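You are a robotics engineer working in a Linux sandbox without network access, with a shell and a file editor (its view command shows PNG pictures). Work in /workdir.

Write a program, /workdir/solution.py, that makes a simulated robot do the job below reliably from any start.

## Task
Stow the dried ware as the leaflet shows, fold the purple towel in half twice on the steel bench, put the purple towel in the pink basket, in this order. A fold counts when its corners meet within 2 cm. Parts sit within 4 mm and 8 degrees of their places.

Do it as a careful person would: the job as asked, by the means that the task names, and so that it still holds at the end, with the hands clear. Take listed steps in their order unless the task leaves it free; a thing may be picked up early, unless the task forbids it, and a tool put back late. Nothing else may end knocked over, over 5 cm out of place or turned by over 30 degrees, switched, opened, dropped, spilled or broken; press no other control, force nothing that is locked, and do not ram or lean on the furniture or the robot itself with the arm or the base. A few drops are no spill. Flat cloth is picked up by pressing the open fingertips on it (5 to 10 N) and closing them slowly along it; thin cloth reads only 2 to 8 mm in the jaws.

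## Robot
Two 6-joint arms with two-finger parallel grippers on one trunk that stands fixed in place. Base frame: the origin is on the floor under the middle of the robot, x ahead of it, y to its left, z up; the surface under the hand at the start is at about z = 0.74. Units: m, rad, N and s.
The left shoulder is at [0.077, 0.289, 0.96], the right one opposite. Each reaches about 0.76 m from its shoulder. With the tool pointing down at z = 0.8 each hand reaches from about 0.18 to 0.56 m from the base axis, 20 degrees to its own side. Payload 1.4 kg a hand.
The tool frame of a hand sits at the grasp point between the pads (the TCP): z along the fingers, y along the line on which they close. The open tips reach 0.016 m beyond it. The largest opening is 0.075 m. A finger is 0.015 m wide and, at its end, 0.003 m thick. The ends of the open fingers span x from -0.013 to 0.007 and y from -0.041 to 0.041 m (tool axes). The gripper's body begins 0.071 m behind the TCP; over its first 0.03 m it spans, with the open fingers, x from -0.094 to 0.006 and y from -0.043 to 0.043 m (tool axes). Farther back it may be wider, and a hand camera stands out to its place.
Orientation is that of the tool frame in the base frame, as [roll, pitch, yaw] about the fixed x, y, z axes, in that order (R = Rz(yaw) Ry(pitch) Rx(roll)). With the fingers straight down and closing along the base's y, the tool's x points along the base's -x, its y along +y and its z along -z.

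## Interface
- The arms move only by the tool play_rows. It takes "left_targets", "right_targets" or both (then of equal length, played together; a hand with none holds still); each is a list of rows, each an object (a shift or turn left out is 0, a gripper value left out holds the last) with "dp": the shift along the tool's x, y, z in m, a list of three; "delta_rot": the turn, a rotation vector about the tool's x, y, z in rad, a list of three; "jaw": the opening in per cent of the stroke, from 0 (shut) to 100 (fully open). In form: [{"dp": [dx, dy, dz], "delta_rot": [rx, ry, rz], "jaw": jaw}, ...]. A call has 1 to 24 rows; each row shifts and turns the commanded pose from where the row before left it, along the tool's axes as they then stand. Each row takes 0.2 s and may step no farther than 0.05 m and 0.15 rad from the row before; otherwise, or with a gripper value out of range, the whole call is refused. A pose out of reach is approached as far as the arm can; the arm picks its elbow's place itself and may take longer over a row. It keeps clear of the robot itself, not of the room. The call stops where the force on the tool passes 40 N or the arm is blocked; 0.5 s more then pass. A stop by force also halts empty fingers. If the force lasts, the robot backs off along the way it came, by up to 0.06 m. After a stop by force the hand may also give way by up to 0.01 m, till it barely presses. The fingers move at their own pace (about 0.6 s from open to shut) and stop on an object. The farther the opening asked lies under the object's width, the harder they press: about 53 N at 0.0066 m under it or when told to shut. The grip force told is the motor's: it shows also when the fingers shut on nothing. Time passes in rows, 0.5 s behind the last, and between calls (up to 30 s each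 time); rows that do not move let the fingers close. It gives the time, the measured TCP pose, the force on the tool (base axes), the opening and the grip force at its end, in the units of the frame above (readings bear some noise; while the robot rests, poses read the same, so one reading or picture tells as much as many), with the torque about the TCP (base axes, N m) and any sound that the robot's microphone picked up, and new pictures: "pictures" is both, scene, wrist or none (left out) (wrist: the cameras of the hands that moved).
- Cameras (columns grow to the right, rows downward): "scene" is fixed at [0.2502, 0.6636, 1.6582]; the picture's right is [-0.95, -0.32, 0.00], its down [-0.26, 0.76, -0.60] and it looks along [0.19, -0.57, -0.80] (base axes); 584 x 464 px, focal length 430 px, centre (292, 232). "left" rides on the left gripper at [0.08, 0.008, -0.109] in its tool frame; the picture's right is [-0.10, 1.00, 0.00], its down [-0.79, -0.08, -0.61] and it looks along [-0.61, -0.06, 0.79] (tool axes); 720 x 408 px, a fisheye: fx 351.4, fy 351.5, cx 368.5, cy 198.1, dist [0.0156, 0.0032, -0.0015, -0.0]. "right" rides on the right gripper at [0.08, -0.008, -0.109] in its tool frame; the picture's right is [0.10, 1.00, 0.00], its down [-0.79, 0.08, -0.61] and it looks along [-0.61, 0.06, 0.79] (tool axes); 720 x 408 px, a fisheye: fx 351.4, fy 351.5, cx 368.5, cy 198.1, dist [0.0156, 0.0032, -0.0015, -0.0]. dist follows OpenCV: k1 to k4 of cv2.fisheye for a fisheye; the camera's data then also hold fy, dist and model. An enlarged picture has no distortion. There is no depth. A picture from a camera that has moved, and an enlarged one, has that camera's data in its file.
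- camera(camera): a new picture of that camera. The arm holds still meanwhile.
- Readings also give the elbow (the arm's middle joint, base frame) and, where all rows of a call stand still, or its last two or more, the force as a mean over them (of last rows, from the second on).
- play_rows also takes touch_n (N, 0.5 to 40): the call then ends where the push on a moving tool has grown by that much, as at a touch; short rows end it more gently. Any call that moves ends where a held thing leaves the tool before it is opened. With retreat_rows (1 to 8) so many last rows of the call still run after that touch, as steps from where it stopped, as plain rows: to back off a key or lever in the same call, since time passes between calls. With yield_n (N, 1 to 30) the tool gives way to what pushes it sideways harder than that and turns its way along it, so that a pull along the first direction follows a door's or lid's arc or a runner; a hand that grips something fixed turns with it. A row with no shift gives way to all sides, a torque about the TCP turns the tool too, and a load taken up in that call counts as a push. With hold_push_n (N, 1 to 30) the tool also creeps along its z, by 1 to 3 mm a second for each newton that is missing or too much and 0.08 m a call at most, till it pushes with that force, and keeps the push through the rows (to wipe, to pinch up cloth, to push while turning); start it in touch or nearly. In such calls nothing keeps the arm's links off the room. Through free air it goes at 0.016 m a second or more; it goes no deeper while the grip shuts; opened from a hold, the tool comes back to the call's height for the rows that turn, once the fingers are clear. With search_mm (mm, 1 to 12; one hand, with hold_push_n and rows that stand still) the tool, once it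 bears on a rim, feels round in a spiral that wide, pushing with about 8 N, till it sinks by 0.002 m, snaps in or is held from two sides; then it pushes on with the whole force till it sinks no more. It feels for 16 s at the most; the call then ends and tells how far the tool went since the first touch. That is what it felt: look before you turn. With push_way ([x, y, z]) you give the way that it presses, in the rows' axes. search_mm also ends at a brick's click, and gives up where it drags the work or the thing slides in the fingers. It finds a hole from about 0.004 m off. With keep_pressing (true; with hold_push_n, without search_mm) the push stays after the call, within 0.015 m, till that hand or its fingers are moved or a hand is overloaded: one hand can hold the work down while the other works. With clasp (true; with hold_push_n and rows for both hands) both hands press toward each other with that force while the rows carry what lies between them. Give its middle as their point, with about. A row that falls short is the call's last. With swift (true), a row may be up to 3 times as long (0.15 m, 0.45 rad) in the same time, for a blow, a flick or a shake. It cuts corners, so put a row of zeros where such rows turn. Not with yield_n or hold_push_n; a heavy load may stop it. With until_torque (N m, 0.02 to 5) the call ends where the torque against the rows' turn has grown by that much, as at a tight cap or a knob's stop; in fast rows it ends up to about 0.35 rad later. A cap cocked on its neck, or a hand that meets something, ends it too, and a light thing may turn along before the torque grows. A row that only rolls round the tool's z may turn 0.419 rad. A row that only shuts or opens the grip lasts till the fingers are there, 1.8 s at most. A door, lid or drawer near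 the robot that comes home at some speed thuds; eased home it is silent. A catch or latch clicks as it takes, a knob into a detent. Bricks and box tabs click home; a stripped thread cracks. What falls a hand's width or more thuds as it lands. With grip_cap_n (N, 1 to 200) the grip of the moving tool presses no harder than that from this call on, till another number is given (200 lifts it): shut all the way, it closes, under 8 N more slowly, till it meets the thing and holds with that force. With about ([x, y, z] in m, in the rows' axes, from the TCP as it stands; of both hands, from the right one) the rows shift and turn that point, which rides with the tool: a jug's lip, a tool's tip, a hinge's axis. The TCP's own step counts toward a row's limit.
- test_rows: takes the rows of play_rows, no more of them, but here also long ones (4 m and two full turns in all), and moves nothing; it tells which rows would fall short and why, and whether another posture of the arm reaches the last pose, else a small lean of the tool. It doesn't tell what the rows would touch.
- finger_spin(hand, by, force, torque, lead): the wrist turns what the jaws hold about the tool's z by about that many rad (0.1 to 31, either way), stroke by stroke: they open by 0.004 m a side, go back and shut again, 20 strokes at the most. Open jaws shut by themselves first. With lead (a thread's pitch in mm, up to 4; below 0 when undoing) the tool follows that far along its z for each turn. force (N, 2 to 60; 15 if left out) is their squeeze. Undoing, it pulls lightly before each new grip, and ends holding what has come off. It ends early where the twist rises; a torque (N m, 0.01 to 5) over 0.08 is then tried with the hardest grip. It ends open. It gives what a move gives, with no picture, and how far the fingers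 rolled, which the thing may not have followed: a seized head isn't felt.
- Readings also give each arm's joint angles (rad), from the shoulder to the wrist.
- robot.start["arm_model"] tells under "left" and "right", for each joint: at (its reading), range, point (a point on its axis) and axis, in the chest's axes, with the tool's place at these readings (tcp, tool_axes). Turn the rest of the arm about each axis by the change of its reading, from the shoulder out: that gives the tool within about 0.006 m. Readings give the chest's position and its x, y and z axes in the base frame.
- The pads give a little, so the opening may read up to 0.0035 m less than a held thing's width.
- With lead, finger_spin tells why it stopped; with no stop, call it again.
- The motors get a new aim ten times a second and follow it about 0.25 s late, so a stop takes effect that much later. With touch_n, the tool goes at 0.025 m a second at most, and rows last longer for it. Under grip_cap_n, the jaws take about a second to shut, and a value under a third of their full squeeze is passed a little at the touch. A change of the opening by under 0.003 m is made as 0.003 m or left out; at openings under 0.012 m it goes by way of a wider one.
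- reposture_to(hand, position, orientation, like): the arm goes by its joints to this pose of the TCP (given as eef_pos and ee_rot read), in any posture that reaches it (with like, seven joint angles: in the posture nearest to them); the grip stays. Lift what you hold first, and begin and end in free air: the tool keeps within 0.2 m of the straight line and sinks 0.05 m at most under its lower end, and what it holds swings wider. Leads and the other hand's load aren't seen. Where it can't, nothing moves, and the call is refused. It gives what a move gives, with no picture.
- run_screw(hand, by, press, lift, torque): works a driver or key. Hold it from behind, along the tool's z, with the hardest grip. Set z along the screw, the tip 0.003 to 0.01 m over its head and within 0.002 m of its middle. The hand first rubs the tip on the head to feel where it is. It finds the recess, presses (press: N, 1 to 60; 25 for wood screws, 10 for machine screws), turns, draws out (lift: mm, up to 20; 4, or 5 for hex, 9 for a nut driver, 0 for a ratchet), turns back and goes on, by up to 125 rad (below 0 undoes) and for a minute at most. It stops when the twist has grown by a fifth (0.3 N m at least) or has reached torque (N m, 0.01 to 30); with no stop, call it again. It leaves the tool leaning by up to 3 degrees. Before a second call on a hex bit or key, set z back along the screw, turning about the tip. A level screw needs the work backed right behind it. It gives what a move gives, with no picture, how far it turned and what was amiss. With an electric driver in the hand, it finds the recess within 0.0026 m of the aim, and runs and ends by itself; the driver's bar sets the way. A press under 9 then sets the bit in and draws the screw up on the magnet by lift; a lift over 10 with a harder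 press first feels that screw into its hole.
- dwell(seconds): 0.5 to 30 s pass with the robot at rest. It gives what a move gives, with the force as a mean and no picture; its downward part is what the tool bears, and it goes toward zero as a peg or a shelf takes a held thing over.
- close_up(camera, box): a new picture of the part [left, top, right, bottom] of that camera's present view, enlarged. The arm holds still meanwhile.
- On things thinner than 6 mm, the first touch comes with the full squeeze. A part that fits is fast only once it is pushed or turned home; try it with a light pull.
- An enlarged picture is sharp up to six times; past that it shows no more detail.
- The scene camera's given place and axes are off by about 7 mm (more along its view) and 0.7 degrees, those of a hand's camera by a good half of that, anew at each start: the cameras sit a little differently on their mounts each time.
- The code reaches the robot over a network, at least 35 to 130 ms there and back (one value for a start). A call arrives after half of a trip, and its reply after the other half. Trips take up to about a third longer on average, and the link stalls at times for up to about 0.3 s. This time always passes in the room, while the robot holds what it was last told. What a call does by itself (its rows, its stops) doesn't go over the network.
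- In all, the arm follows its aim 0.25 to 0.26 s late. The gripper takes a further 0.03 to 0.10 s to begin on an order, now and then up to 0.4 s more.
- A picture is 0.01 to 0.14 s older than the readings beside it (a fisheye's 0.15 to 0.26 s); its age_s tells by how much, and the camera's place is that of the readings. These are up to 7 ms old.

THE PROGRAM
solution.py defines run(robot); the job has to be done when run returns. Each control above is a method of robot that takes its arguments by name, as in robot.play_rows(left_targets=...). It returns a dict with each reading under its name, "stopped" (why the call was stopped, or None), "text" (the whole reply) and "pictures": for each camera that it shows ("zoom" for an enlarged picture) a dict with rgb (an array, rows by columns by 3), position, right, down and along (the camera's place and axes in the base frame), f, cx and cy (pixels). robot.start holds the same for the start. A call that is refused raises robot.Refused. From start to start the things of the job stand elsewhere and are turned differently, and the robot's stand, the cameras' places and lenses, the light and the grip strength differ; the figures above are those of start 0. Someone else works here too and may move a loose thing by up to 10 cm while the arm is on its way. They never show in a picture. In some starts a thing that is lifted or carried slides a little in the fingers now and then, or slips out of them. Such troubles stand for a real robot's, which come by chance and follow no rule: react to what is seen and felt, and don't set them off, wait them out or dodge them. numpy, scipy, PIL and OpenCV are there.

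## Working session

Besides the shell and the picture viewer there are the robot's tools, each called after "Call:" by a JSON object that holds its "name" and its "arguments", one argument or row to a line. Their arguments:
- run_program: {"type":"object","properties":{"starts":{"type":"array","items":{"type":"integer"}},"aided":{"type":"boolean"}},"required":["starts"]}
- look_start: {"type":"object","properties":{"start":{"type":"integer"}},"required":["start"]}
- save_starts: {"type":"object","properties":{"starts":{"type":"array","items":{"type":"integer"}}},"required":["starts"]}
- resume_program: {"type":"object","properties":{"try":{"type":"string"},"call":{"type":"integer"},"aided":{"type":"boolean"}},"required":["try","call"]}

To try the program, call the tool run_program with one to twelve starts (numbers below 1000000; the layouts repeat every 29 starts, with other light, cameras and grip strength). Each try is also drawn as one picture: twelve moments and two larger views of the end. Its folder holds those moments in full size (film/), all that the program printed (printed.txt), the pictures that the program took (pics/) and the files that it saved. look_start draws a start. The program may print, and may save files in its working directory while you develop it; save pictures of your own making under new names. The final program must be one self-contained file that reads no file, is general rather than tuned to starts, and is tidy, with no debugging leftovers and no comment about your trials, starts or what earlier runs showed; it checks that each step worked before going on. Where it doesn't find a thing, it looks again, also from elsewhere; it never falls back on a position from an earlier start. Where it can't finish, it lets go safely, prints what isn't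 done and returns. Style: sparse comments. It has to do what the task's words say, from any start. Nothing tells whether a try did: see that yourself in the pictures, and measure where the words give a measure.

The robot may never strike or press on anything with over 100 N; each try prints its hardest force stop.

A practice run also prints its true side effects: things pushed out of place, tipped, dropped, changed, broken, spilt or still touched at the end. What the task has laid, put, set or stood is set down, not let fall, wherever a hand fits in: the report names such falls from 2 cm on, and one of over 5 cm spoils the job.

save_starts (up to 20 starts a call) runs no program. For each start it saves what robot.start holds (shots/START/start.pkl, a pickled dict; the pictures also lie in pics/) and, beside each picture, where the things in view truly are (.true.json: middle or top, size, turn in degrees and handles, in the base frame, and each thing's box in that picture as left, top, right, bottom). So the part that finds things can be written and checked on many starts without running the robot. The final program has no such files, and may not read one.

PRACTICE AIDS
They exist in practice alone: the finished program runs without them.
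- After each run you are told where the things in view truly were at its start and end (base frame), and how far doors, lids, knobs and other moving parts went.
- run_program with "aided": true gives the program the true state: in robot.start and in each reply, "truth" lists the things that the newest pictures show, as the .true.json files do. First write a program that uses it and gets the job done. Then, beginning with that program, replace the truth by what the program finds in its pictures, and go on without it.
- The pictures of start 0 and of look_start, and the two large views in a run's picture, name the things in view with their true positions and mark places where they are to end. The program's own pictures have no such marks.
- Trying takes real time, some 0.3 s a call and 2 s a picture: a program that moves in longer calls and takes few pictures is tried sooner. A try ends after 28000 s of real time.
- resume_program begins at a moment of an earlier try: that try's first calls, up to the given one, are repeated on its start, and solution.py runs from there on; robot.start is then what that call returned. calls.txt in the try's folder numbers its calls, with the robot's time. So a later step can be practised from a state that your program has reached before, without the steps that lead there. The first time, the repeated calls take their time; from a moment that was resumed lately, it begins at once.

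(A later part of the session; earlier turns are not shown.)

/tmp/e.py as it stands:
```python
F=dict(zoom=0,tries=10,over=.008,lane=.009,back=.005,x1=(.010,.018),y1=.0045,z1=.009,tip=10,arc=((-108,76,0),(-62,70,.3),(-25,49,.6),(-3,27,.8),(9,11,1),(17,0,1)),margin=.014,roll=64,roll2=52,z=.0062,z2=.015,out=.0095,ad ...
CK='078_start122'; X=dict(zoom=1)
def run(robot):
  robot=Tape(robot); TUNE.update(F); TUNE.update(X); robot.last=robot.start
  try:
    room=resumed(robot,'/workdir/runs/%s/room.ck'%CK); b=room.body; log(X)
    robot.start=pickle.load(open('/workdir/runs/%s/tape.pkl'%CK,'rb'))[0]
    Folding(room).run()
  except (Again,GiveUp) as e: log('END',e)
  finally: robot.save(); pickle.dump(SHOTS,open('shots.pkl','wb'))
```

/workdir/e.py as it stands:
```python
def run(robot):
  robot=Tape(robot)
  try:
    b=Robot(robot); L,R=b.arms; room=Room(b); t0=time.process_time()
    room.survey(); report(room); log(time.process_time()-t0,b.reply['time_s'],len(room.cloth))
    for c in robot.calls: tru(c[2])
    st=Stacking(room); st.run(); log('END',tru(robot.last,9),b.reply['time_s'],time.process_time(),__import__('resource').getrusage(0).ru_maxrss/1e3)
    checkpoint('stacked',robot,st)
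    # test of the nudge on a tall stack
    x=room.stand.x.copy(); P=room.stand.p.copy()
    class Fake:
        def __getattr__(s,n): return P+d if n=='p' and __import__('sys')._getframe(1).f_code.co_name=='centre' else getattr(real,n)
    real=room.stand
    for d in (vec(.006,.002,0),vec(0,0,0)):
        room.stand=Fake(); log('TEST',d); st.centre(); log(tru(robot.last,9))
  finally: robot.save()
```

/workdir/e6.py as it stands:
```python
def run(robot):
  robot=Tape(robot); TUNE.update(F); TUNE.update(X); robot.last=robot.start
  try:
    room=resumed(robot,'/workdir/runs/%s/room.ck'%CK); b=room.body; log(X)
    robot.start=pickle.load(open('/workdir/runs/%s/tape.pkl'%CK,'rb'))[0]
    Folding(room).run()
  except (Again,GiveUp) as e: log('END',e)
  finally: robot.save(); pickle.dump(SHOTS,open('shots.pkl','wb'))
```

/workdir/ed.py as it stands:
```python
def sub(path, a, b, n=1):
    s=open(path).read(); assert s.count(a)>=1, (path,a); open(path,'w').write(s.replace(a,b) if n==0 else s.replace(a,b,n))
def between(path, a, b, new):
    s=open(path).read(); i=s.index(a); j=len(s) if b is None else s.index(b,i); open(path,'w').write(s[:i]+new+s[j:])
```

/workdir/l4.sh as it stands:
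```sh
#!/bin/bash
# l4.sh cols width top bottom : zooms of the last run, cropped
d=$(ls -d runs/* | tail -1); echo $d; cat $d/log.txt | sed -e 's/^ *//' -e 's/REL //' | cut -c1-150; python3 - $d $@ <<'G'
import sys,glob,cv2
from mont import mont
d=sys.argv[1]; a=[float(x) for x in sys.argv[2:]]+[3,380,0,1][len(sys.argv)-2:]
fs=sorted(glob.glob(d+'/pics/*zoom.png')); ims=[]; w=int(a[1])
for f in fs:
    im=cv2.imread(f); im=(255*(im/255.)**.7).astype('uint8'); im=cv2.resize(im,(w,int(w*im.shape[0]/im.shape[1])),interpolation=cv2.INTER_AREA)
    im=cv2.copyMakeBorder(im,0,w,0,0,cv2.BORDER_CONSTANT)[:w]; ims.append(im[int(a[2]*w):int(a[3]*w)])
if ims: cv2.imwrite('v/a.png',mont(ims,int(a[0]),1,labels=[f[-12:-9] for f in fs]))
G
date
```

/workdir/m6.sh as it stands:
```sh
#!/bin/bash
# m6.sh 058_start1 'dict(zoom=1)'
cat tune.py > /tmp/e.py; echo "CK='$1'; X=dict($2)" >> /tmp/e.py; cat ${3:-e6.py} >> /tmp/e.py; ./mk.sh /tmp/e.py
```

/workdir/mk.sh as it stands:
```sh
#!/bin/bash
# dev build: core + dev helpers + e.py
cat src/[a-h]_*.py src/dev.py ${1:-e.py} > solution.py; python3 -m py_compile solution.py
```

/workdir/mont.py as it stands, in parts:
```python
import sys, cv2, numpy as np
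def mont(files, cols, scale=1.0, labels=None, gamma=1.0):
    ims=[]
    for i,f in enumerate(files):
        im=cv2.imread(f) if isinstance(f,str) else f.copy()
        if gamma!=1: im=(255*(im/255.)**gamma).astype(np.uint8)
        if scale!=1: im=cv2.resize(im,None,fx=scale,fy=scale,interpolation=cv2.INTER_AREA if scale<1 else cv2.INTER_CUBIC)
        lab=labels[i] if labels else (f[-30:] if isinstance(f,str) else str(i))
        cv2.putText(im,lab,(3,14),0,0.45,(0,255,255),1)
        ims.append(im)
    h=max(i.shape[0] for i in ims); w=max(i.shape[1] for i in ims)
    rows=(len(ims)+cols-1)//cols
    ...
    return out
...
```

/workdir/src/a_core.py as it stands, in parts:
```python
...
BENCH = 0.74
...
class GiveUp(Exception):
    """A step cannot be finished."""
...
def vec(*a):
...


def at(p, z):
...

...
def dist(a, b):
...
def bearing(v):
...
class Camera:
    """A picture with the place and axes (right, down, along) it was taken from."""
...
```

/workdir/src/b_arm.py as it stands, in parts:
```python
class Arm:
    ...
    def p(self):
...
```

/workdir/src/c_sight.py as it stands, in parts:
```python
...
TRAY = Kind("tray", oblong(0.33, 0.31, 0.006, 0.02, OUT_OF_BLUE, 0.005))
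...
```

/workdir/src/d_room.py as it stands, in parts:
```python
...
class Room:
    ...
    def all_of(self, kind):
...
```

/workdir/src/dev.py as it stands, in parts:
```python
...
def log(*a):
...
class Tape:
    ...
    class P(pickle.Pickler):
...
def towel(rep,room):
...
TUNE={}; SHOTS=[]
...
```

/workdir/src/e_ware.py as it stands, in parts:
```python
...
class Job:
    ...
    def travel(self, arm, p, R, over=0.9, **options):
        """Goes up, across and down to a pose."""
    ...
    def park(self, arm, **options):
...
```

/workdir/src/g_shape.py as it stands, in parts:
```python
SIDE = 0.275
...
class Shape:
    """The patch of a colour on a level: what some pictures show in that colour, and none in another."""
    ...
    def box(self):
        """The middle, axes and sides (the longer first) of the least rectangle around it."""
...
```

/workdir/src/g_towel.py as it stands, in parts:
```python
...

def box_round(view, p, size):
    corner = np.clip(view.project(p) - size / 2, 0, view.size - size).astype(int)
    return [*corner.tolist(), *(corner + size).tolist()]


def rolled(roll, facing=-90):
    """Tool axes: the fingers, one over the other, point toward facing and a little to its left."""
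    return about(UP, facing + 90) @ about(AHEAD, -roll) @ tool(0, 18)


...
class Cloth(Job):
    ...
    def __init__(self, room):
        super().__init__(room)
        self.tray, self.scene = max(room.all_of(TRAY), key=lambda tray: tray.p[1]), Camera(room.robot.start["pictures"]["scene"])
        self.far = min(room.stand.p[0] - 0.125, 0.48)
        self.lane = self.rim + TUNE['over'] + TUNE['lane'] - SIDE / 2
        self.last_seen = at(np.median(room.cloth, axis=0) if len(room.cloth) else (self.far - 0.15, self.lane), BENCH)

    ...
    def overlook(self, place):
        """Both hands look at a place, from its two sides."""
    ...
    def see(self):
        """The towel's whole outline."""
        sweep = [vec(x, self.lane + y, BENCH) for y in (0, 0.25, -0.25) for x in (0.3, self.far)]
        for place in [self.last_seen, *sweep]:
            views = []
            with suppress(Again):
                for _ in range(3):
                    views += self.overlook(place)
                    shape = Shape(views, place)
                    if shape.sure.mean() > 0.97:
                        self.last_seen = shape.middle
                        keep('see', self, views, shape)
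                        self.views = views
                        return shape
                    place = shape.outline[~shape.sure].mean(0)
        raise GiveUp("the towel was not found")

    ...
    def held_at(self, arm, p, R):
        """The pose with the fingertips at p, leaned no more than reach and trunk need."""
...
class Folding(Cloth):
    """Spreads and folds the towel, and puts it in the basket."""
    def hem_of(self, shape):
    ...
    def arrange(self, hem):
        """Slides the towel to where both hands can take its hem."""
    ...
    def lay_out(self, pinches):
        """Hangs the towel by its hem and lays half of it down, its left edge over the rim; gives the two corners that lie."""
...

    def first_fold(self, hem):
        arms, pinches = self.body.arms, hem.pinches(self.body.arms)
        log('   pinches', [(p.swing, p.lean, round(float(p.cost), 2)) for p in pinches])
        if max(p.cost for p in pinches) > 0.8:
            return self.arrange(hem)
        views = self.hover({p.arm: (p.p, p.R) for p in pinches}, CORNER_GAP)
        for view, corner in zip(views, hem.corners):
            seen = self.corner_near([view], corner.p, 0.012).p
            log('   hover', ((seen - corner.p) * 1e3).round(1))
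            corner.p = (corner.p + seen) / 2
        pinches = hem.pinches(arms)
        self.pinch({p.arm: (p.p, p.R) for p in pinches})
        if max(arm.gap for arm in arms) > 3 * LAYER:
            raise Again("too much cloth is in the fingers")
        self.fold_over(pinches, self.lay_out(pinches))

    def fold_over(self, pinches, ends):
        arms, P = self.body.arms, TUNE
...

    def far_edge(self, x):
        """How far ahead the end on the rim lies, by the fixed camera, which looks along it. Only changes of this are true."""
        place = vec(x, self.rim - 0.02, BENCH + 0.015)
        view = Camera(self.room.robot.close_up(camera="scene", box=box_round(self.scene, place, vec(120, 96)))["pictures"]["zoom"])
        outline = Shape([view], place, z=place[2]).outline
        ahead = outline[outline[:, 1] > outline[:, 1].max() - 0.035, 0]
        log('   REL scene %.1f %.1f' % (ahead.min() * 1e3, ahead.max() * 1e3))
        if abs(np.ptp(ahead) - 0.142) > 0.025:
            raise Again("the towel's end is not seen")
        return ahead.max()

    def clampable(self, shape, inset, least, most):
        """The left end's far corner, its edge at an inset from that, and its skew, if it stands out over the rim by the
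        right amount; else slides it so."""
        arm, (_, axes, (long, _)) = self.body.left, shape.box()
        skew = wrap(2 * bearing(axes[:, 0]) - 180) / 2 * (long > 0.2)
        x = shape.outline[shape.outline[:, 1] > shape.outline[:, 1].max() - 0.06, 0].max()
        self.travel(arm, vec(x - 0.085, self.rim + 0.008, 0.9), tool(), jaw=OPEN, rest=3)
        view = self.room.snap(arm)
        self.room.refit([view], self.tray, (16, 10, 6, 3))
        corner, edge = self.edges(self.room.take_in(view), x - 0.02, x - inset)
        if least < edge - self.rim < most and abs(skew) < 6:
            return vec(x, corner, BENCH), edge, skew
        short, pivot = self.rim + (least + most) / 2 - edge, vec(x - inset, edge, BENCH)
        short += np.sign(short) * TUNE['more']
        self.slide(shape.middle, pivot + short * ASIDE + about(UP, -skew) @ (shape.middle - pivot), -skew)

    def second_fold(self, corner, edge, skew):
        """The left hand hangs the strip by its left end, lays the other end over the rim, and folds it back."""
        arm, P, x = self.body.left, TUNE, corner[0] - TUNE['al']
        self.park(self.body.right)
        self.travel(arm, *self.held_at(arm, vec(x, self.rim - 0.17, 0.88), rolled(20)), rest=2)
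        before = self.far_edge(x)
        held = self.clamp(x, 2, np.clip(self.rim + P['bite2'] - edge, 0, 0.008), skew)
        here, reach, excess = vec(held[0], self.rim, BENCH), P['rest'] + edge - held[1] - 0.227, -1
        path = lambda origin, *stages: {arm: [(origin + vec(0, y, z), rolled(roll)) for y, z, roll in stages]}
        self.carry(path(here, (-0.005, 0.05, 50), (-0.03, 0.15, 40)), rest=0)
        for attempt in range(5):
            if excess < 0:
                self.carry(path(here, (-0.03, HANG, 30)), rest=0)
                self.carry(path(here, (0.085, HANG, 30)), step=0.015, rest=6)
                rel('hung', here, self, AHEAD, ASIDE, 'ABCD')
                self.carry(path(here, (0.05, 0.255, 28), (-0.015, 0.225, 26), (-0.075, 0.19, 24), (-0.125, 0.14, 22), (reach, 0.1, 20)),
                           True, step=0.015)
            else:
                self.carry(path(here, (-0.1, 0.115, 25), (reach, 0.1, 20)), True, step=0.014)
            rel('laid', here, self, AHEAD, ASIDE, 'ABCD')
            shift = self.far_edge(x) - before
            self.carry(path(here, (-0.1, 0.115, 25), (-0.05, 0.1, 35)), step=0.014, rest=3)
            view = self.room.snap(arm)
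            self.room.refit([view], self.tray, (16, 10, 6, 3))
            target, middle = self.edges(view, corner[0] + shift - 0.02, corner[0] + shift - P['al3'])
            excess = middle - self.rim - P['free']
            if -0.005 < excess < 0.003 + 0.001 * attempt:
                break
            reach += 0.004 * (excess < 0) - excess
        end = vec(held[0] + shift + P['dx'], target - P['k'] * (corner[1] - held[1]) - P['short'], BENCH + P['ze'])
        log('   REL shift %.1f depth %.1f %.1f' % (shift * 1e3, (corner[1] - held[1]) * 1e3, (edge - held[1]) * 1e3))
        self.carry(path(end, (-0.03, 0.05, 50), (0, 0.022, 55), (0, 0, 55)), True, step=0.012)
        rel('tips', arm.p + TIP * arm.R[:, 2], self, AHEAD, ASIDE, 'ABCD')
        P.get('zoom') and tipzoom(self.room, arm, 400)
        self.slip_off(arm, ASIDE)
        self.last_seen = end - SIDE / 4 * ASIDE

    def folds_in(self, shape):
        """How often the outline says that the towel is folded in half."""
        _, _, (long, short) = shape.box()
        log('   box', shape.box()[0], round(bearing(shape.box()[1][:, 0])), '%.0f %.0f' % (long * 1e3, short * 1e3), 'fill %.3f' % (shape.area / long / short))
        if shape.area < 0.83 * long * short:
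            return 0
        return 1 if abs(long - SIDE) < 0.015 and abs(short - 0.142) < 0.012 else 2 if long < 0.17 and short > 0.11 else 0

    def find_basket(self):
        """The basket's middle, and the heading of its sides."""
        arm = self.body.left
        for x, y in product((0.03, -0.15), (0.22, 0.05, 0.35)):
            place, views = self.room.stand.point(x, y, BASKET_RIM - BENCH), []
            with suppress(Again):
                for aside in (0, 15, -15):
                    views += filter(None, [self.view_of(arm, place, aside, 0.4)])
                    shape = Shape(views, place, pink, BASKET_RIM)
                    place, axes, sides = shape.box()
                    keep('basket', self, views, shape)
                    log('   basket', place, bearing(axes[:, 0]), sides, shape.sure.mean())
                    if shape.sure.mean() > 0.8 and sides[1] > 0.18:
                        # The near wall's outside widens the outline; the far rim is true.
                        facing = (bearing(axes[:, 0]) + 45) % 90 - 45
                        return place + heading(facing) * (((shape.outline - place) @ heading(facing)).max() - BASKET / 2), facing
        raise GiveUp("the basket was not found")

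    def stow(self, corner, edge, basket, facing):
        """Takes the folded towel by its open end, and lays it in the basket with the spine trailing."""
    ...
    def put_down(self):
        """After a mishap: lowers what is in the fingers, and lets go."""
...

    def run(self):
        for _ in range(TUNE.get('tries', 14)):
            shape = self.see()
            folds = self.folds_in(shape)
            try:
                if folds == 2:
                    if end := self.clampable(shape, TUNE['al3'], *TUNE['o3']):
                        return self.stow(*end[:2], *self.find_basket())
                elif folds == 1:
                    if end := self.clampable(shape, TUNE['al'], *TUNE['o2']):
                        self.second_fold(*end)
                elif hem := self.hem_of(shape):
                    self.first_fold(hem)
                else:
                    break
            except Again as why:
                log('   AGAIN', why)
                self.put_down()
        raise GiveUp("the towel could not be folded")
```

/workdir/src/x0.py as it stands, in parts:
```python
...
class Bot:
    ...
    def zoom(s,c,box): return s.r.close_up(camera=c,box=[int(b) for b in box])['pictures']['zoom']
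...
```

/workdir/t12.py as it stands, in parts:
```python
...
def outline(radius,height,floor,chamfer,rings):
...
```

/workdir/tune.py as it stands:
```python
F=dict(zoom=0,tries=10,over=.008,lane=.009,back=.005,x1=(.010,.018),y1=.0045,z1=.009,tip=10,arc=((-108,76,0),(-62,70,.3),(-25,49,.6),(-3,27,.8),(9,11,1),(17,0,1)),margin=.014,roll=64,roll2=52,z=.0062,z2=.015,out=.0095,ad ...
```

```bash
cd /workdir; cat src/d_room.py; sed -n 1,120p src/e_ware.py
```

```text
WARE = {BOWL: BOWLS, LARGE_BASIN: 1, SMALL_BASIN: 1}
SURE = {BOWL: 0.62, SMALL_BASIN: 0.42, LARGE_BASIN: 0.42}
CLEAR = {BOWL: 0.47, SMALL_BASIN: 0.21, LARGE_BASIN: 0.21, LADLE: 0.25}
STANDING, ASKEW = vec(0.004, 0.004, 0.001, 0.015, 0.015, 1e-5), vec(0.004, 0.004, 0.005, 0.08, 0.08, 1e-5)


def hand_points(p, R, gap):
    """Points on a hand's outside: those of the fingers, and those of its body and camera."""
    finger = np.array([[0, 3, 16], [6, 7, -12], [-22, 5, -12], [8, 17, -40], [-38, 12, -40], [8, 24, -68], [-50, 22, -68]]) * 1e-3
    body = [(x, y, z) for x in (0.006, -0.045, -0.094) for y in (-0.05, 0, 0.05) for z in (-0.07, -0.11)]
    body += [(x, y, z) for x in (0.05, 0.098) for y in (-0.024, 0.024) for z in (-0.095, -0.135)]
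    body += [(x, y, z) for x in (-0.005, -0.085) for y in (-0.04, 0.04) for z in (-0.17, -0.24)]
    fingers = np.concatenate([(finger + vec(0, gap / 2, 0)) * (1, s, 1) for s in (1, -1)])
    return p + fingers @ R.T, p + np.array(body) @ R.T


class Room:
    """What the cameras have shown: things that stand still serve as landmarks for the arms' calibration."""

    def __init__(self, body):
        self.body, self.robot = body, body.robot
        self.views, self.things = [], []
        self.fixed, self.stand, self.left_bound = 0, None, np.inf
        self.cloth = np.zeros((0, 2))

    def all_of(self, kind):
        return [t for t in self.things if t.kind is kind]

    def snap(self, arm):
        return View(self.robot.camera(camera=arm.side)["pictures"][arm.side], arm)

    def mark(self, view, reach, others=()):
        others = [*self.things, *others]
        for thing in self.things:
            view.marks.pop(thing, None)
            if thing.landmark and np.linalg.norm(thing.p - view.p) < 0.8:
                marks, count = view.trace(thing, reach, others)
                close = (np.abs(view.misfit(thing, marks)[0]) < 0.5 * reach).sum()
                if close >= max(8, 0.45 * count):
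                    view.marks[thing] = marks

    def take_in(self, view, doubt=0.02, others=()):
        """Adds a picture: finds where it was taken from, and improves the calibration by it."""
        view.align([t for t in self.things if t.landmark and np.linalg.norm(t.p - view.p) < 0.8], [*self.things, *others], doubt)
        self.mark(view, 3, others)
        for old in self.views[:-6] if self.fixed else ():
            old.shed()
        self.views = self.views[:self.fixed] + self.views[self.fixed:][-30:] + [view]
        adjust(self.views, (30, 10, 3, 1) if doubt > 0.03 else (6, 2))
        self.mark(view, 2, others)
        adjust(self.views, (1,))
        view.arm.slack = view.x
        return view

    def look(self, arm, others=()):
        return self.take_in(self.snap(arm), others=others)

    def locate(self, view, kind, around, span=0.14):
        """A vessel that is not on the list, at or near a place, as this picture shows it; or None."""
        seen = Thing(kind, around, spread=STANDING)
        if view.polish(seen, self.things) > CLEAR[kind] and seen.tilt < 3.5 and self.free(seen.p, 0.09):
            return seen
        for _, guess in view.spot(kind, at(around, BENCH + 0.01), span, LOOSE, self.things, heights=(0.01, 0.01), most=5):
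            seen = Thing(kind, guess.p, guess.R, ASKEW)
            if self.free(seen.p, 0.09) and view.polish(seen, self.things) > CLEAR[kind]:
                return seen
        return None

    def ground(self, p, radius):
        """The height of the flat support under a disc; None if the disc lies over an edge or the towel."""
        if len(self.cloth) and np.linalg.norm(self.cloth - p[:2], axis=1).min() < radius + 0.015:
            return None
        plates = [(t, vec(0, 0, 0), vec(0.17, 0.16), TRAY_FLOOR) for t in self.all_of(TRAY)]
        for thing, middle, half, z in [*plates, (self.stand, vec(0, -0.1245, 0), vec(0.098, 0.2225), BENCH + 0.005)]:
            beyond = (np.abs((p - thing.p) @ thing.R - middle)[:2] - half).max()
            if beyond < radius + 0.004:
                return z if beyond < -radius - 0.012 else None
        return BENCH

    def clearance(self, points, skip=()):
        """About how far the nearest of these points stays from the bench and what stands on it."""
        gaps = [points[:, 2] - BENCH - 0.008, np.maximum(points[:, 0] - 0.11, np.abs(points[:, 1]) - 0.24),
                self.left_bound - points[:, 1]]
        for thing in self.things:
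            if thing.kind.radius and thing not in skip:
                gaps.append(np.maximum(np.linalg.norm((points - thing.p)[:, :2], axis=1) - thing.kind.radius,
                                       points[:, 2] - thing.p[2] - thing.kind.height))
        local = (points - self.stand.p) @ self.stand.R
        for a, b in (*POSTS, RAIL, *PEGS):
            t = ((local - a) @ (b - a) / ((b - a) @ (b - a))).clip(0, 1)
            gaps.append(np.linalg.norm(local - a - t[:, None] * (b - a), axis=1) - 0.015)
        return np.min(gaps)

    def find_fingers(self, view):
        """The fingers' outline tells how the camera sits on its mount."""
        arm, fingers = view.arm, Thing(FINGERS, np.zeros(3))
        fingers.outline = finger_outline(view.gap)
        if not any(v.arm is arm for v in self.views):
            trials = grid(*[(0.0135, 0.0015)] * 3)
            arm.x[11:14] -= trials[view.votes(fingers, trials, 2).argmax(), :3] @ view.hand[1]
            view.update()
        view.marks[fingers] = view.trace(fingers, 3)[0]
        view.mask()

    def explore(self, view):
        """Takes in a picture of an arm that is not calibrated yet, and the bowls that it shows."""
        count = sum(v.arm is view.arm and len(v.marks) > 1 for v in self.views)
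        self.find_fingers(view)
        if count:
            self.take_in(view, (0.08, 0.06, 0.045)[min(count, 3) - 1])
        else:
            self.views.append(view)
        if len(self.all_of(BOWL)) < BOWLS or not count:
            for share, seen in view.spot(BOWL, at(view.p + 0.25 * view.R[:, 2], TRAY_FLOOR), 0.35, LOOSE, self.things,
                                         step=0.008, heights=(0.02, 0.02)):
                seen = Thing(BOWL, seen.p, seen.R, ASKEW)
                if (share > 0.7 and np.linalg.norm(seen.p - view.p) < 0.5 and self.free(seen.p, 0.11)
                        and view.polish(seen, self.things) > CLEAR[BOWL]):
                    marks = view.trace(seen, 2, self.things)[0]
                    self.things.append(Thing(BOWL, at(seen.p, TRAY_FLOOR)))
                    view.marks[self.things[-1]] = marks
            adjust(self.views, (30, 10, 3, 1))
        view.maps = {}
        return [t for t in view.marks if t.kind is BOWL]

    def free(self, places, room):
        out = np.ones(np.shape(places)[:-1], bool)
        for thing in self.things:
            if thing.kind.discs:
                out &= np.linalg.norm((places - thing.p)[..., :2], axis=-1) > room
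        return out

    def vote(self, views, kind, around, span, step=0.006, turns=None, R=None, room=0.0):
        """The best place for a thing by several pictures, fitted to them; with its agreement."""
        thing = Thing(kind, at(around, kind.foot), R, ROUND if turns is None else ON_BENCH)
        trials = grid((span[0], step), (span[1], step), None, None, None, turns)
        trials = trials[self.free(thing.p + trials[:, :3], room)]
        places, score = thing.p + trials[:, :3], np.zeros(len(trials))
        for view in views:
            near = np.linalg.norm(places - view.p, axis=1) < 0.6
            near &= view.sees(view.project(places), -1000 * np.abs(kind.outline[:, :2]).max())
            if near.any():
                score[near] += np.maximum(view.votes(thing, trials[near], 4, 32) - 0.25, 0)
        best = 0.0, np.zeros(6)
        for _ in range(3):
            thing.x = thing.mean = trials[score.argmax()]
            score[np.linalg.norm(trials[:, :2] - thing.x[:2], axis=1) < 2.5 * step] = 0
            best = max(best, (self.refit(views, thing), thing.x), key=lambda f: f[0])
        share, thing.x = best
        thing.mean = thing.x * (1, 1, 0, 0, 0, 1)
        return thing, share

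    def refit(self, views, thing, reaches=(10, 6, 3, 2)):
        """Fits one thing to several pictures; gives the share of its visible outline that agrees."""
        views = [v for v in views if np.linalg.norm(thing.p - v.p) < 0.6]
        for reach in reaches:
            traced = [(v, v.trace(thing, reach, self.things)[0]) for v in views]
            for _ in range(2):
                sums = [v.normal_equations(thing, marks, 0.6 * reach) for v, marks in traced]
                A, b = sum(s[0] for s in sums) + np.zeros((6, 6)), sum(s[1] for s in sums) + np.zeros(6)
                T = thing.twists * thing.spread
                thing.x = thing.x - thing.spread * np.linalg.solve(
                    T.T @ A @ T + np.eye(6), T.T @ b + (thing.x - thing.mean) / thing.spread)
        return self.agreement(views, thing)

    def agreement(self, views, thing):
        shares = np.array([v.agreement(thing, self.things) for v in views if np.linalg.norm(thing.p - v.p) < 0.6] + [(0, 0.1)])
        return shares[:, 0] @ shares[:, 1] / max(shares[:, 1].sum(), 0.6)

    def forget(self, thing):
        self.things.remove(thing)
        for view in self.views:
            view.marks.pop(thing, None)

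    def take_stock(self):
        """Drops what was wrongly taken for a bowl, and seeks missing ware in the pictures so far."""
        for bowl in self.all_of(BOWL):
            if self.agreement(self.views, bowl) < 0.45:
                self.forget(bowl)
        for kind, count in WARE.items():
            while len(self.all_of(kind)) < count and self.seek(kind, (0.4, -0.1), (0.26, 0.66), SURE[kind], room=0.115):
                pass
        return all(len(self.all_of(kind)) >= count for kind, count in WARE.items())

    def settle(self):
        for reach in (3, 2):
            for view in self.views:
                self.mark(view, reach)
            adjust(self.views, (reach / 2,) * 2)

    def vantage(self, arm, target, R, distance=0.3, above=20):
        """A hand's pose from which its camera sees the target just over the fingertips."""
        ray = vec(-np.sin(np.radians(38 - above)), 0, np.cos(np.radians(38 - above)))
        return target - R @ (arm.mount[0] + distance * ray), R

    def seek(self, kind, around, span, least, views=None, **search):
        """Adds a thing if the pictures so far show it clearly."""
        thing, share = self.vote(views or self.views, kind, around, span, **search)
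        if share < least:
            return None
        self.things.append(thing)
        self.settle()
        return thing

    def ware_middles(self):
        """For each arm that has ware on its side: the middle of that ware."""
        places = {arm: [t.p for t in self.things if t.kind.discs and t.p[1] * arm.sign > 0] for arm in self.body.arms}
        return {arm: at(np.mean(p, axis=0), BENCH + 0.04) for arm, p in places.items() if p}

    def tour(self, poses):
        self.body.move({arm: [pose] for arm, pose in poses.items()}, rest=3, jaw=OPEN)
        for arm in poses:
            self.explore(self.snap(arm))

    def survey(self, swing=0):
        """Finds the ware, the trays and the stand, and calibrates both arms on them; swing varies the views."""
        arms, middles = self.body.arms, {}
        for arm in arms:
            arm.x, arm.slack = arm.mean.copy(), np.zeros(6)
        for places in (((0.25, 0.24), (0.22, -0.46)), ((0.3, 0.33), (0.2, -0.58)), ((0.3, 0.15), (0.3, -0.35))):
            if len(middles) < 2:
                self.tour({arm: (at(p, 0.98), tool(0, 0, swing)) for arm, p in zip(arms, places) if arm not in middles})
                middles = self.ware_middles()
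        if len(middles) < 2:
            raise Again("no bowls were found")
        for tilt, roll, distance in ((22, -75, 0.29), (8, 35, 0.33), (20, -20, 0.3)):
            self.tour({arm: self.vantage(arm, p, tool(arm.azimuth(p), tilt, roll * arm.sign + swing), distance)
                       for arm, p in middles.items()})
            self.take_stock()
            middles.update(self.ware_middles())
        for arm, p in middles.items():
            self.seek(TRAY, p, (0.12, 0.12), 0.6, [v for v in self.views if v.arm is arm], step=0.008, turns=(0.2, 0.05))
        middle = np.mean([p[1] for p in middles.values()])
        self.tour({arm: (vec(0.37, middle + 0.17 * arm.sign, 0.96), tool(-20 * arm.sign, 15, swing)) for arm in arms})
        ring, share = self.vote(self.views[-4:], RING, (0.6, middle), (0.15, 0.3), room=0.12)
        if share > 0.5:
            self.stand = self.seek(STAND, ring.p, (0.003, 0.003), 0.3, step=0.003, turns=(0.3, 0.01))
        if self.stand is None or len(self.all_of(BOWL)) < BOWLS - 1:
            raise Again("the stand and the ware were not found")
        self.fixed = len(self.views)
        self.left_bound = max(t.p[1] for t in self.all_of(BOWL)) + 0.095
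        cloth = np.concatenate([v.on_level(np.argwhere(purple(v.rgb)[::4, ::4])[:, ::-1] * 4, BENCH + 0.01)[:, :2]
                                for v in self.views[-2:]])
        self.cloth = cloth[np.linalg.norm(cloth - np.median(cloth, axis=0), axis=1) < 0.22] if len(cloth) else cloth


# For a pinch on the rim: its radius and height, the slope of the wall, how deep the tips go, and the mass.
PINCH = {BOWL: (0.0595, 0.053, 22, 0.009, 0.2),
         SMALL_BASIN: (0.0745, 0.05, 42, 0.02, 0.1),
         LARGE_BASIN: (0.0885, 0.056, 42, 0.024, 0.15)}
ORDER = [LARGE_BASIN, SMALL_BASIN] + [BOWL] * BOWLS
SEATS = 0.008, 0.012, 0.016
# The ware nests as deep as the leaflet shows only if it is turned by whole facets.
BOWL_STEP, FACET = 0.01, 22.5
# Radius and height of the rim's inner edge, and of its outer one.
RIMS = {BOWL: ((0.0575, 0.052), (0.061, 0.052)),
        SMALL_BASIN: ((0.0675, 0.0475), (0.079, 0.049)),
        LARGE_BASIN: ((0.0815, 0.053), (0.093, 0.0546))}
# How far a vessel, and a ladle, may have moved in the fingers: from the usual to a bad slide.
SLIPS = (((0.0015, 0.0012, 0.0015, 0.04, 0.04, 0.02), (0.003, 0.0015, 0.004, 0.12, 0.15, 0.03), (0.005, 0.002, 0.006, 0.12, 0.4, 0.05)),
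         ((0.002, 0.0006, 0.0007, 0.03, 0.04, 0.01), (0.006, 0.001, 0.002, 0.08, 0.15, 0.03), (0.012, 0.001, 0.003, 0.15, 0.4, 0.05)))
AJAR, FORK = 0.032, 0.056
TRIES = 5


def upright(axis):
    """The least turn that makes an axis vertical."""
    return turn(unit(np.cross(axis, UP)) * np.arccos(np.clip(axis[2], -1, 1)))


def limited(v, most):
    return v * min(1, most / (np.linalg.norm(v) + 1e-12))


def pinch_pose(thing, azimuth, side, lean):
    """The hand's pose for a pinch on the rim of a vessel."""
    radius, height, slope, depth, _ = PINCH[thing.kind]
    square = tool(azimuth + 180, slope, 90 * side)
    R = square @ about((0, 1, 0), lean)
    p = radius * heading(azimuth) + height * UP + depth * square[:, 2] - TIP * R[:, 2] + 0.003 * R[:, 0]
    tipped = upright(thing.R[:, 2]).T if thing.tilt > 2 else np.eye(3)
    return thing.p + tipped @ p, tipped @ R


class Job:
    """What the steps share: the robot, the room and ways through it."""

    def __init__(self, room):
        self.room, self.body = room, room.body

    def other(self, arm):
        return self.body.left if arm is self.body.right else self.body.right

    def nearest_arm(self, p):
        return min(self.body.arms, key=lambda arm: dist(arm.foot, p))

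    def travel(self, arm, p, R, over=0.9, **options):
        """Goes up, across and down to a pose."""
        start, R0 = arm.goal()
        path = [(at(start, over), R0)] if start[2] < over - 0.01 and dist(start, p) > 0.03 else []
        if p[2] < over - 0.01 and dist(start, p) > 0.03:
            path.append((at(p, over), R))
        self.body.move({arm: [*path, (p, R)]}, **options)

    def park(self, arm, **options):
        if dist(arm.p, (0.26, 0.33 * arm.sign)) > 0.02:
            self.travel(arm, vec(0.26, 0.33 * arm.sign, 0.97), tool(), 0.95, **options)

    def withdraw(self, arm):
        """Lets go where the hand is, and backs out along the fingers."""
        arm.burden, arm.aim = 0, arm.read_pose()
        with suppress(Again):
            self.body.grip([arm], min(arm.gap + 0.012, OPEN))
        for way in (-0.04 * arm.R[:, 2], 0.04 * UP):
            with suppress(Again):
                self.body.shift(arm, way, step=0.012)

    def in_hand(self, arm, view, held):
        """The held thing (kind, place and axes in the hand), measured anew."""
        (p, R), (kind, offset, axes) = view.hand, held
        fits = []
        for spread, first in zip(SLIPS[kind is LADLE], (2500, 12000, 30000)):
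            thing = Thing(kind, p + R @ offset, R @ axes, vec(*spread), (p + 0.01 * R[:, 2], R))
            fits.append((view.polish(thing, first=first) - 0.01 * len(fits), thing))
            if fits[-1][0] > CLEAR[kind] + 0.1 * (kind is LADLE):
                break
        clear, thing = max(fits, key=lambda f: f[0])
        log('   in hand', ytru(self.room.robot.last, thing), np.round([f[0] for f in fits], 2), (thing.x[:3] * 1e3).round(1), np.degrees(thing.x[3:]).round(1), 'tilt %.1f' % thing.tilt, arm.gap)
        if arm.gap < 0.0012 or clear < 0.6 * CLEAR[kind]:
            raise Again("it is not in the hand")
        return kind, R.T @ (thing.p - p), R.T @ thing.R

    def carried(self, arm, held):
        p, R = arm.pose
        return Thing(held[0], p + R @ held[1], R @ held[2])

    def view_of(self, arm, target, aside=0, distance=0.27):
        """Takes the hand's camera to a place from which it sees a target."""
        self.park(self.other(arm))
        for tilt in range(10, 71, 10):
            p, R = self.room.vantage(arm, target, tool(arm.azimuth(target) + aside, tilt), distance)
            if self.ease(arm, p, R, OPEN) < 1:
                self.travel(arm, p, R, 0.93, jaw=OPEN, rest=3)
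                return self.room.look(arm)
        return None

    def ease(self, arm, p, R, gap, skip=(), back=0.0, spare=0.06):
        """How well a pose suits: 0 is best, above 1 it cannot be taken."""
        reach = min(arm.spare(p, R), arm.spare(p + back * UP, R))
        if reach < spare:
            return 9.0
        fingers, body = hand_points(p, R, gap)
        room = min(self.room.clearance(fingers, skip), self.room.clearance(body) - 0.004)
        inner = dist(p - 0.2 * R[:, 2], arm.foot)
        if room < 0.002 or inner < 0.13:
            return 9.0
        return 0.35 * max(0, 1 - reach / 0.3) + 0.4 * max(0, 1 - room / 0.015) + 0.2 * max(0, 1 - inner / 0.2)


class Stacking(Job):
    """Nests the basins and bowls on the stand's ring."""

    def __init__(self, room):
        super().__init__(room)
```

```bash
cd /workdir; cat ed.py; python3 - <<'G'
from ed import *
f='src/g_towel.py'
s=open(f).read()
s=s.replace('''                for _ in range(3):
                    views += self.overlook(place)
                    shape = Shape(views, place)
                    if shape.sure.mean() > 0.97:
''','''                for again in range(3):
                    views += self.overlook(place)
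                    shape = Shape(views, place)
                    whole = shape.sure.mean() > 0.97
                    if whole and (again or dist(shape.middle, place) < 0.06):
''')
s=s.replace('''                    place = shape.outline[~shape.sure].mean(0)
''','''                    place = shape.middle if whole else shape.outline[~shape.sure].mean(0)
''')
a=s.index('    def folds_in'); b=s.index('    def find_basket')
s=s[:a]+'''    def folds_in(self, shape, made):
        """How many of the folds that were made the outline bears out."""
        _, _, (long, short) = shape.box()
        log('   box', shape.box()[0], round(bearing(shape.box()[1][:, 0])), '%.0f %.0f' % (long * 1e3, short * 1e3), 'fill %.3f' % (shape.area / long / short))
        if shape.area < 0.8 * long * short or short < 0.115:
            return 0
        return 2 if made == 2 and long < 0.18 else 1 if made and abs(long - SIDE) < 0.025 and short < 0.162 else 0

'''+s[b:]
a=s.index('    def run(self):')
s=s[:a]+'''    def run(self):
        folds = TUNE.get('folds', 0)
        for _ in range(TUNE.get('tries', 14)):
            shape = self.see()
            folds = self.folds_in(shape, folds)
            try:
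                if folds == 2:
                    if end := self.clampable(shape, TUNE['al3'], *TUNE['o3']):
                        return self.stow(*end[:2], *self.find_basket())
                elif folds == 1:
                    if end := self.clampable(shape, TUNE['al'], *TUNE['o2']):
                        self.second_fold(*end)
                        folds = 2
                elif TUNE.get('folds'):
                    break
                elif hem := self.hem_of(shape):
                    folds = self.first_fold(hem)
                else:
                    break
            except Again as why:
                log('   AGAIN', why)
                self.put_down()
        raise GiveUp("the towel could not be folded")
'''
s=s.replace('''        if max(p.cost for p in pinches) > 0.8:
            return self.arrange(hem)
''','''        if max(p.cost for p in pinches) > 0.8:
            self.arrange(hem)
            return False
''')
s=s.replace('''        self.fold_over(pinches, self.lay_out(pinches))
''','''        self.fold_over(pinches, self.lay_out(pinches))
        return True
''')
s=s.replace('''    def first_fold(self, hem):
''','''    def first_fold(self, hem):
        """Tells whether it folded the towel, or had to slide it first."""
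''')
s=s.replace('''        short, pivot = self.rim + (least + most) / 2 - edge, vec(x - inset, edge, BENCH)
''','''        if abs(skew) > 30 or abs(edge - self.rim) > 0.08:
            raise GiveUp("the folded towel is out of place")
        short, pivot = self.rim + (least + most) / 2 - edge, vec(x - inset, edge, BENCH)
''')
open(f,'w').write(s)
s=open('e6.py').read()
s=s.replace("    Folding(room).run()","    job=Folding(room); c=towel(robot.last,room)[0]\n    if c is not None: job.last_seen=at(c.mean(0),BENCH)+vec(.06,0,0)*(X.get('folds')==1)\n    job.run()")
open('e6.py','w').write(s)
G
./m6.sh 078_start122 "zoom=1,folds=1,tries=4" e6.py; grep -n "see\|box" runs/078_start122/log.txt | head; sed -n 105,112p runs/078_start122/calls.txt | cut -c1-150
```

```text
def sub(path, a, b, n=1):
    s=open(path).read(); assert s.count(a)>=1, (path,a); open(path,'w').write(s.replace(a,b) if n==0 else s.replace(a,b,n))
def between(path, a, b, new):
    s=open(path).read(); i=s.index(a); j=len(s) if b is None else s.index(b,i); open(path,'w').write(s[:i]+new+s[j:])
8: 140.4 see 406 -79 1 | 378 17 1 | 269 53 2 | 311 -195 5 open 0.45 top 54 gap 0.0 0.0
10:   box [ 0.3343 -0.067   0.74  ] 93 243 196 fill 0.661
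20:   REL seen [ 420. -256.    3.  418.   14.   12.] len 270
25: 203.7 see 427 -53 2 | 418 224 9 | 419 217 31 | 423 -54 11 open 0.51 top 31 gap 0.0 0.0
27:   box [0.36   0.0837 0.74  ] 91 278 142 fill 0.949
35: 232.4 see 426 -62 2 | 421 214 15 | 427 206 24 | 422 -63 11 open 0.50 top 30 gap 0.0 0.0
37:   box [0.36   0.0739 0.74  ] 89 276 143 fill 0.949
54: 284.4 see 438 211 21 | 458 201 14 | 467 192 14 | 434 211 18 open 0.28 top 38 gap 0.0 0.0
56:   box [0.3765 0.1482 0.74  ] 173 171 127 fill 0.859
105 220.4 s play_rows
106 221.8 s play_rows
107 223.3 s play_rows
108 224.5 s play_rows
109 226.2 s play_rows
110 227.0 s reposture_to
111 228.3 s play_rows
112 232.4 s play_rows
```

```bash
cd /workdir; python3 - <<'G'
s=open('e6.py').read()
s=s.replace("    job.run()","    if 'ls' in X: job.last_seen=at(X['ls'],BENCH)\n    job.run()")
open('e6.py','w').write(s)
G
./m6.sh 078_start122 "zoom=1,folds=1,tries=4,ls=(.36,.074)" e6.py
```

```text
(no output)
```

Call:
{"name": "resume_program", "arguments": {
  "try": "078_start122",
  "call": 109,
  "aided": true
}}

```text
start 122: the program ran to its end; ended at 301 s after 48 calls; force stops 0; side effects: none; picture: runs/080_start122/film.png
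truly, at the start (base frame, m): ware stand middle [0.645, -0.031, 0.881], turned -90.0 degrees; large nesting basin middle [0.472, -0.482, 0.773], turned -90.0 degrees; small nesting basin middle [0.315, -0.345, 0.77], turned -90.0 degrees; blue-rimmed rice bowl middle [0.4, 0.36, 0.771], turned -90.0 degrees; blue-rimmed rice bowl middle [0.289, 0.461, 0.771], turned -90.0 degrees; blue-rimmed rice bowl middle [0.289, 0.259, 0.771], turned -90.0 degrees; blue-rimmed rice bowl middle [0.511, 0.461, 0.771], turned -90.0 degrees; blue-rimmed rice bowl middle [0.511, 0.259, 0.771], turned -90.0 degrees; blue-rimmed rice bowl middle [0.29, -0.518, 0.771], turned -90.0 degrees; short ladle middle [0.648, -0.424, 0.753], turned -87.0 degrees; short ladle middle [0.706, -0.461, 0.753], turned 93.0 degrees; short ladle middle [0.76, -0.417, 0.753], turned -87.0 degrees; purple towel middle [0.362, -0.038, 0.755], its own corners [[0.415, -0.078, 0.741], [0.387, 0.018, 0.741], [0.278, 0.054, 0.742], [0.32, -0.194, 0.745]], 45% lying open; steel bench top [0.62, -0.23, 0.74], turned -90.0 degrees; ware basket top [0.689, 0.322, 0.744], turned -91.0 degrees; blue draining tray middle [0.4, 0.36, 0.745], turned -90.0 degrees
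truly, at the end (base frame, m): ware stand middle [0.645, -0.03, 0.881], turned -90.0 degrees; large nesting basin middle [0.472, -0.482, 0.773], turned -90.0 degrees; small nesting basin middle [0.315, -0.345, 0.77], turned -90.0 degrees; blue-rimmed rice bowl middle [0.638, 0.093, 0.784], turned -93.0 degrees; blue-rimmed rice bowl middle [0.638, 0.092, 0.813], turned 153.0 degrees; blue-rimmed rice bowl middle [0.638, 0.092, 0.803], turned 42.0 degrees; blue-rimmed rice bowl middle [0.638, 0.093, 0.793], turned -116.0 degrees; blue-rimmed rice bowl middle [0.638, 0.093, 0.775], turned -48.0 degrees; blue-rimmed rice bowl middle [0.29, -0.518, 0.771], turned -90.0 degrees; short ladle middle [0.648, -0.424, 0.753], turned -87.0 degrees; short ladle middle [0.706, -0.461, 0.753], turned 93.0 degrees; short ladle middle [0.76, -0.417, 0.753], turned -87.0 degrees; purple towel middle [0.369, 0.076, 0.745], its own corners [[0.435, -0.061, 0.742], [0.43, 0.215, 0.755], [0.436, 0.207, 0.764], [0.431, -0.062, 0.751]], 50% lying open; steel bench top [0.62, -0.23, 0.74], turned -90.0 degrees; ware basket top [0.689, 0.322, 0.744], turned -91.0 degrees; blue draining tray middle [0.4, -0.42, 0.745], turned -90.0 degrees
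```

```bash
cd /workdir; ./l4.sh 4 330 0 1
```

```text
runs/080_start122
{'zoom': 1, 'folds': 1, 'tries': 4, 'ls': (0.36, 0.074)}
231.6 see 426 -62 2 | 421 214 15 | 427 206 24 | 422 -63 11 open 0.50 top 30 gap 0.0 0.0
GAPS AD(-4 -1 9) BC(6 -8 9)
box [0.3605 0.074  0.74  ] 90 276 143 fill 0.948
true A(426 -266 2) B(421 10 15) C(427 2 24) D(422 -267 11)
rim err 0.0 yaw 0/0.1 at -1
edge [ 9.5 10.6] [412. 370.]
scene 397.0 413.2
AGAIN the towel's end is not seen
243.3   opened 426 -62 2 | 421 214 15 | 427 206 24 | 422 -63 11 open 0.50 top 30 gap 40.0 0.0
249.8 see 426 -62 2 | 421 214 15 | 427 206 24 | 422 -63 11 open 0.50 top 30 gap 0.0 0.0
GAPS AD(-4 -1 9) BC(6 -8 9)
box [0.3598 0.0737 0.74  ] 90 276 143 fill 0.950
true A(426 -266 2) B(421 10 15) C(427 2 24) D(422 -267 11)
rim err 0.2 yaw 0/0.0 at -1
edge [ 9.2 10.5] [412. 370.]
scene 405.3 421.0
AGAIN the towel's end is not seen
261.6   opened 426 -62 2 | 421 214 15 | 427 206 24 | 422 -63 11 open 0.50 top 30 gap 39.6 0.0
268.1 see 426 -62 2 | 421 214 15 | 427 206 24 | 422 -63 11 open 0.50 top 30 gap 0.0 0.0
GAPS AD(-4 -1 9) BC(6 -8 9)
box [0.3597 0.0736 0.74  ] 89 276 143 fill 0.951
true A(425 -266 2) B(420 10 15) C(426 2 24) D(421 -267 11)
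rim err 0.2 yaw 0/0.0 at -1
edge [ 9.3 10.5] [412. 370.]
scene 399.7 416.2
AGAIN the towel's end is not seen
280.0   opened 425 -62 2 | 420 214 15 | 426 206 24 | 421 -63 11 open 0.50 top 30 gap 40.0 0.0
286.5 see 426 -62 2 | 421 214 15 | 427 206 24 | 422 -63 11 open 0.50 top 30 gap 0.0 0.0
GAPS AD(-4 -1 9) BC(6 -8 9)
box [0.3599 0.0736 0.74  ] 89 277 143 fill 0.948
true A(425 -266 2) B(420 10 15) C(426 2 24) D(421 -267 11)
rim err 0.3 yaw 0/0.0 at -1
edge [ 9.3 10.4] [413. 371.]
scene 398.6 414.7
AGAIN the towel's end is not seen
298.5   opened 425 -62 2 | 420 214 15 | 426 206 24 | 421 -63 11 open 0.50 top 30 gap 40.3 0.0
END the towel could not be folded
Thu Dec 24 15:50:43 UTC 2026
```

```bash
cd /workdir; python3 -c "
from mont import mont
import cv2,glob
fs=sorted(glob.glob('runs/080_start122/pics/*zoom.png'))[:2]
ims=[cv2.imread(f) for f in fs]+[cv2.imread('runs/080_start122/'+sorted(__import__('os').listdir('runs/080_start122/film'))[2].join(['film/','']))]
print([i.shape for i in ims])
cv2.imwrite('v/a.png',mont([cv2.resize(i,(480,384)) for i in ims],3,1))"
```

```text
[(464, 584, 3), (464, 584, 3), (400, 640, 3)]
```

View /workdir/v/a.png

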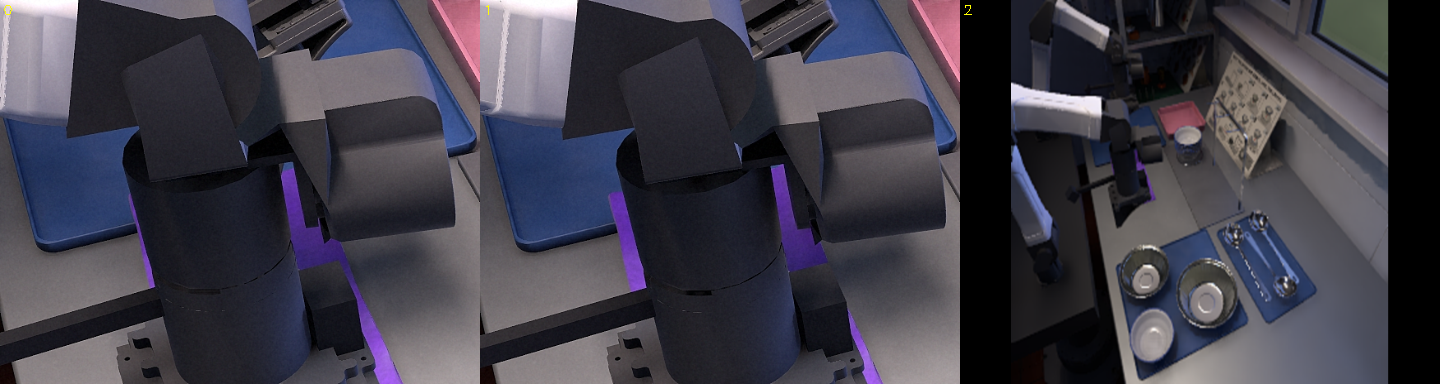

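```bash
cd /workdir; for d in runs/07[4-8]_start*; do grep -E "REL (before|laid|hung|tips|shut)" $d/log.txt | sed -e 's/^ *REL //' | head -7 | awk -v d=${d:5} '{print d, $0}' ; done | cut -c1-120 | tail -70
```

```text
074_start127 before A(45 29 7) B(41 28 11) C(53 15 27) D(38 29 5)
074_start127 shut A(48 26 23) B(44 19 34) C(56 6 38) D(26 22 5)
075_start127 before A(46 29 7) B(42 28 11) C(54 15 27) D(39 29 5)
075_start127 shut A(40 17 12) B(43 13 13) C(58 -0 29) D(36 16 5)
078_start117 before A(65 -264 2) B(60 12 15) C(67 4 24) D(66 -269 10)
078_start117 shut A(65 -264 2) B(59 11 18) C(69 3 24) D(66 -269 10)
078_start117 hung A(78 96 25) B(56 114 290) C(70 67 296) D(71 74 19)
078_start117 laid A(78 17 16) B(59 -177 108) C(74 -210 101) D(74 18 10)
078_start117 tips A(50 10 18) B(59 4 20) C(71 -10 25) D(46 12 11)
078_start117 before A(44 15 17) B(53 10 19) C(64 -4 26) D(39 18 11)
078_start117 shut A(44 12 24) B(52 7 22) C(65 -7 26) D(39 14 22)
078_start118 before A(64 -258 3) B(62 17 11) C(72 9 28) D(68 -262 8)
078_start118 shut A(64 -258 3) B(60 16 15) C(73 8 26) D(68 -262 8)
078_start118 hung A(74 85 28) B(57 116 291) C(80 74 301) D(69 65 25)
078_start118 laid A(73 27 9) B(58 -163 106) C(78 -195 103) D(75 23 5)
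078_start118 tips A(54 12 9) B(57 16 16) C(72 4 29) D(57 7 5)
078_start119 before A(54 -264 2) B(46 13 14) C(60 5 25) D(58 -269 9)
078_start119 shut A(54 -264 2) B(47 10 20) C(62 5 19) D(58 -269 9)
078_start119 hung A(64 89 26) B(52 96 299) C(66 69 298) D(59 73 20)
078_start119 laid A(66 11 21) B(53 -189 105) C(70 -204 99) D(64 13 16)
078_start119 tips A(44 6 17) B(46 5 26) C(62 -6 21) D(42 6 12)
078_start120 before A(57 -264 2) B(58 12 15) C(60 6 24) D(59 -265 11)
078_start120 shut A(57 -264 2) B(57 11 14) C(60 5 28) D(59 -265 11)
078_start120 hung A(72 84 25) B(56 112 289) C(61 71 303) D(73 65 25)
078_start120 laid A(73 16 16) B(55 -178 104) C(63 -207 107) D(79 8 11)
078_start120 tips A(49 8 16) B(56 8 21) C(61 2 29) D(56 -1 12)
078_start120 before A(33 14 16) B(41 13 20) C(45 7 28) D(39 5 12)
078_start120 shut A(33 9 22) B(42 7 28) C(47 3 31) D(38 6 13)
078_start121 before A(57 -265 2) B(53 12 14) C(61 5 24) D(61 -268 9)
078_start121 shut A(57 -265 2) B(52 9 17) C(63 3 22) D(61 -268 9)
078_start121 hung A(74 91 26) B(52 102 296) C(65 72 300) D(70 74 23)
078_start121 laid A(75 18 14) B(52 -185 110) C(66 -204 106) D(75 17 8)
078_start121 tips A(51 6 11) B(50 8 21) C(61 -1 29) D(52 4 6)
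078_start121 before A(40 12 17) B(40 12 22) C(49 2 27) D(40 12 12)
078_start121 shut A(40 7 24) B(41 6 29) C(50 -3 27) D(40 7 21)
078_start122 before A(63 -267 2) B(58 9 15) C(64 1 24) D(59 -268 11)
078_start122 shut A(63 -267 2) B(57 7 17) C(66 1 22) D(59 -268 11)
078_start122 hung A(76 83 25) B(53 111 289) C(65 66 300) D(66 70 24)
078_start122 laid A(76 10 21) B(57 -179 106) C(70 -209 104) D(72 10 18)
078_start122 tips A(40 7 22) B(57 3 19) C(66 -7 22) D(36 8 19)
078_start127 before A(80 -258 2) B(68 16 13) C(79 7 27) D(77 -265 9)
078_start127 shut A(80 -258 2) B(68 16 14) C(79 7 27) D(77 -265 9)
078_start127 hung A(75 91 21) B(54 129 278) C(86 71 294) D(69 78 17)
078_start127 laid A(76 19 18) B(65 -165 98) C(87 -209 94) D(74 20 16)
078_start127 tips A(50 7 15) B(66 7 16) C(81 -8 19) D(49 8 12)
```

```bash
cd /workdir; python3 - <<'G'
from ed import *
f='src/g_towel.py'
between(f,'    def far_edge','    def clampable','')
between(f,'def box_round','def rolled','')
sub(f,'''        self.tray, self.scene = max(room.all_of(TRAY), key=lambda tray: tray.p[1]), Camera(room.robot.start["pictures"]["scene"])
''','''        self.tray = max(room.all_of(TRAY), key=lambda tray: tray.p[1])
''')
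sub(f,'''        self.park(self.body.right)
        self.travel(arm, *self.held_at(arm, vec(x, self.rim - 0.17, 0.88), rolled(20)), rest=2)
        before = self.far_edge(x)
''','')
sub(f,"            shift = self.far_edge(x) - before\n","")
sub(f,"arm, P, x = self.body.left, TUNE, corner[0] - TUNE['al']","arm, P, x, shift = self.body.left, TUNE, corner[0] - TUNE['al'], TUNE['dx']")
sub(f,"held[0] + shift + P['dx']","held[0] + shift")
sub('tune.py','dx=0,','dx=.018,')
G
./m6.sh 078_start122 "zoom=1,folds=1,tries=4,ls=(.36,.074)" e6.py
```

```text
(no output)
```

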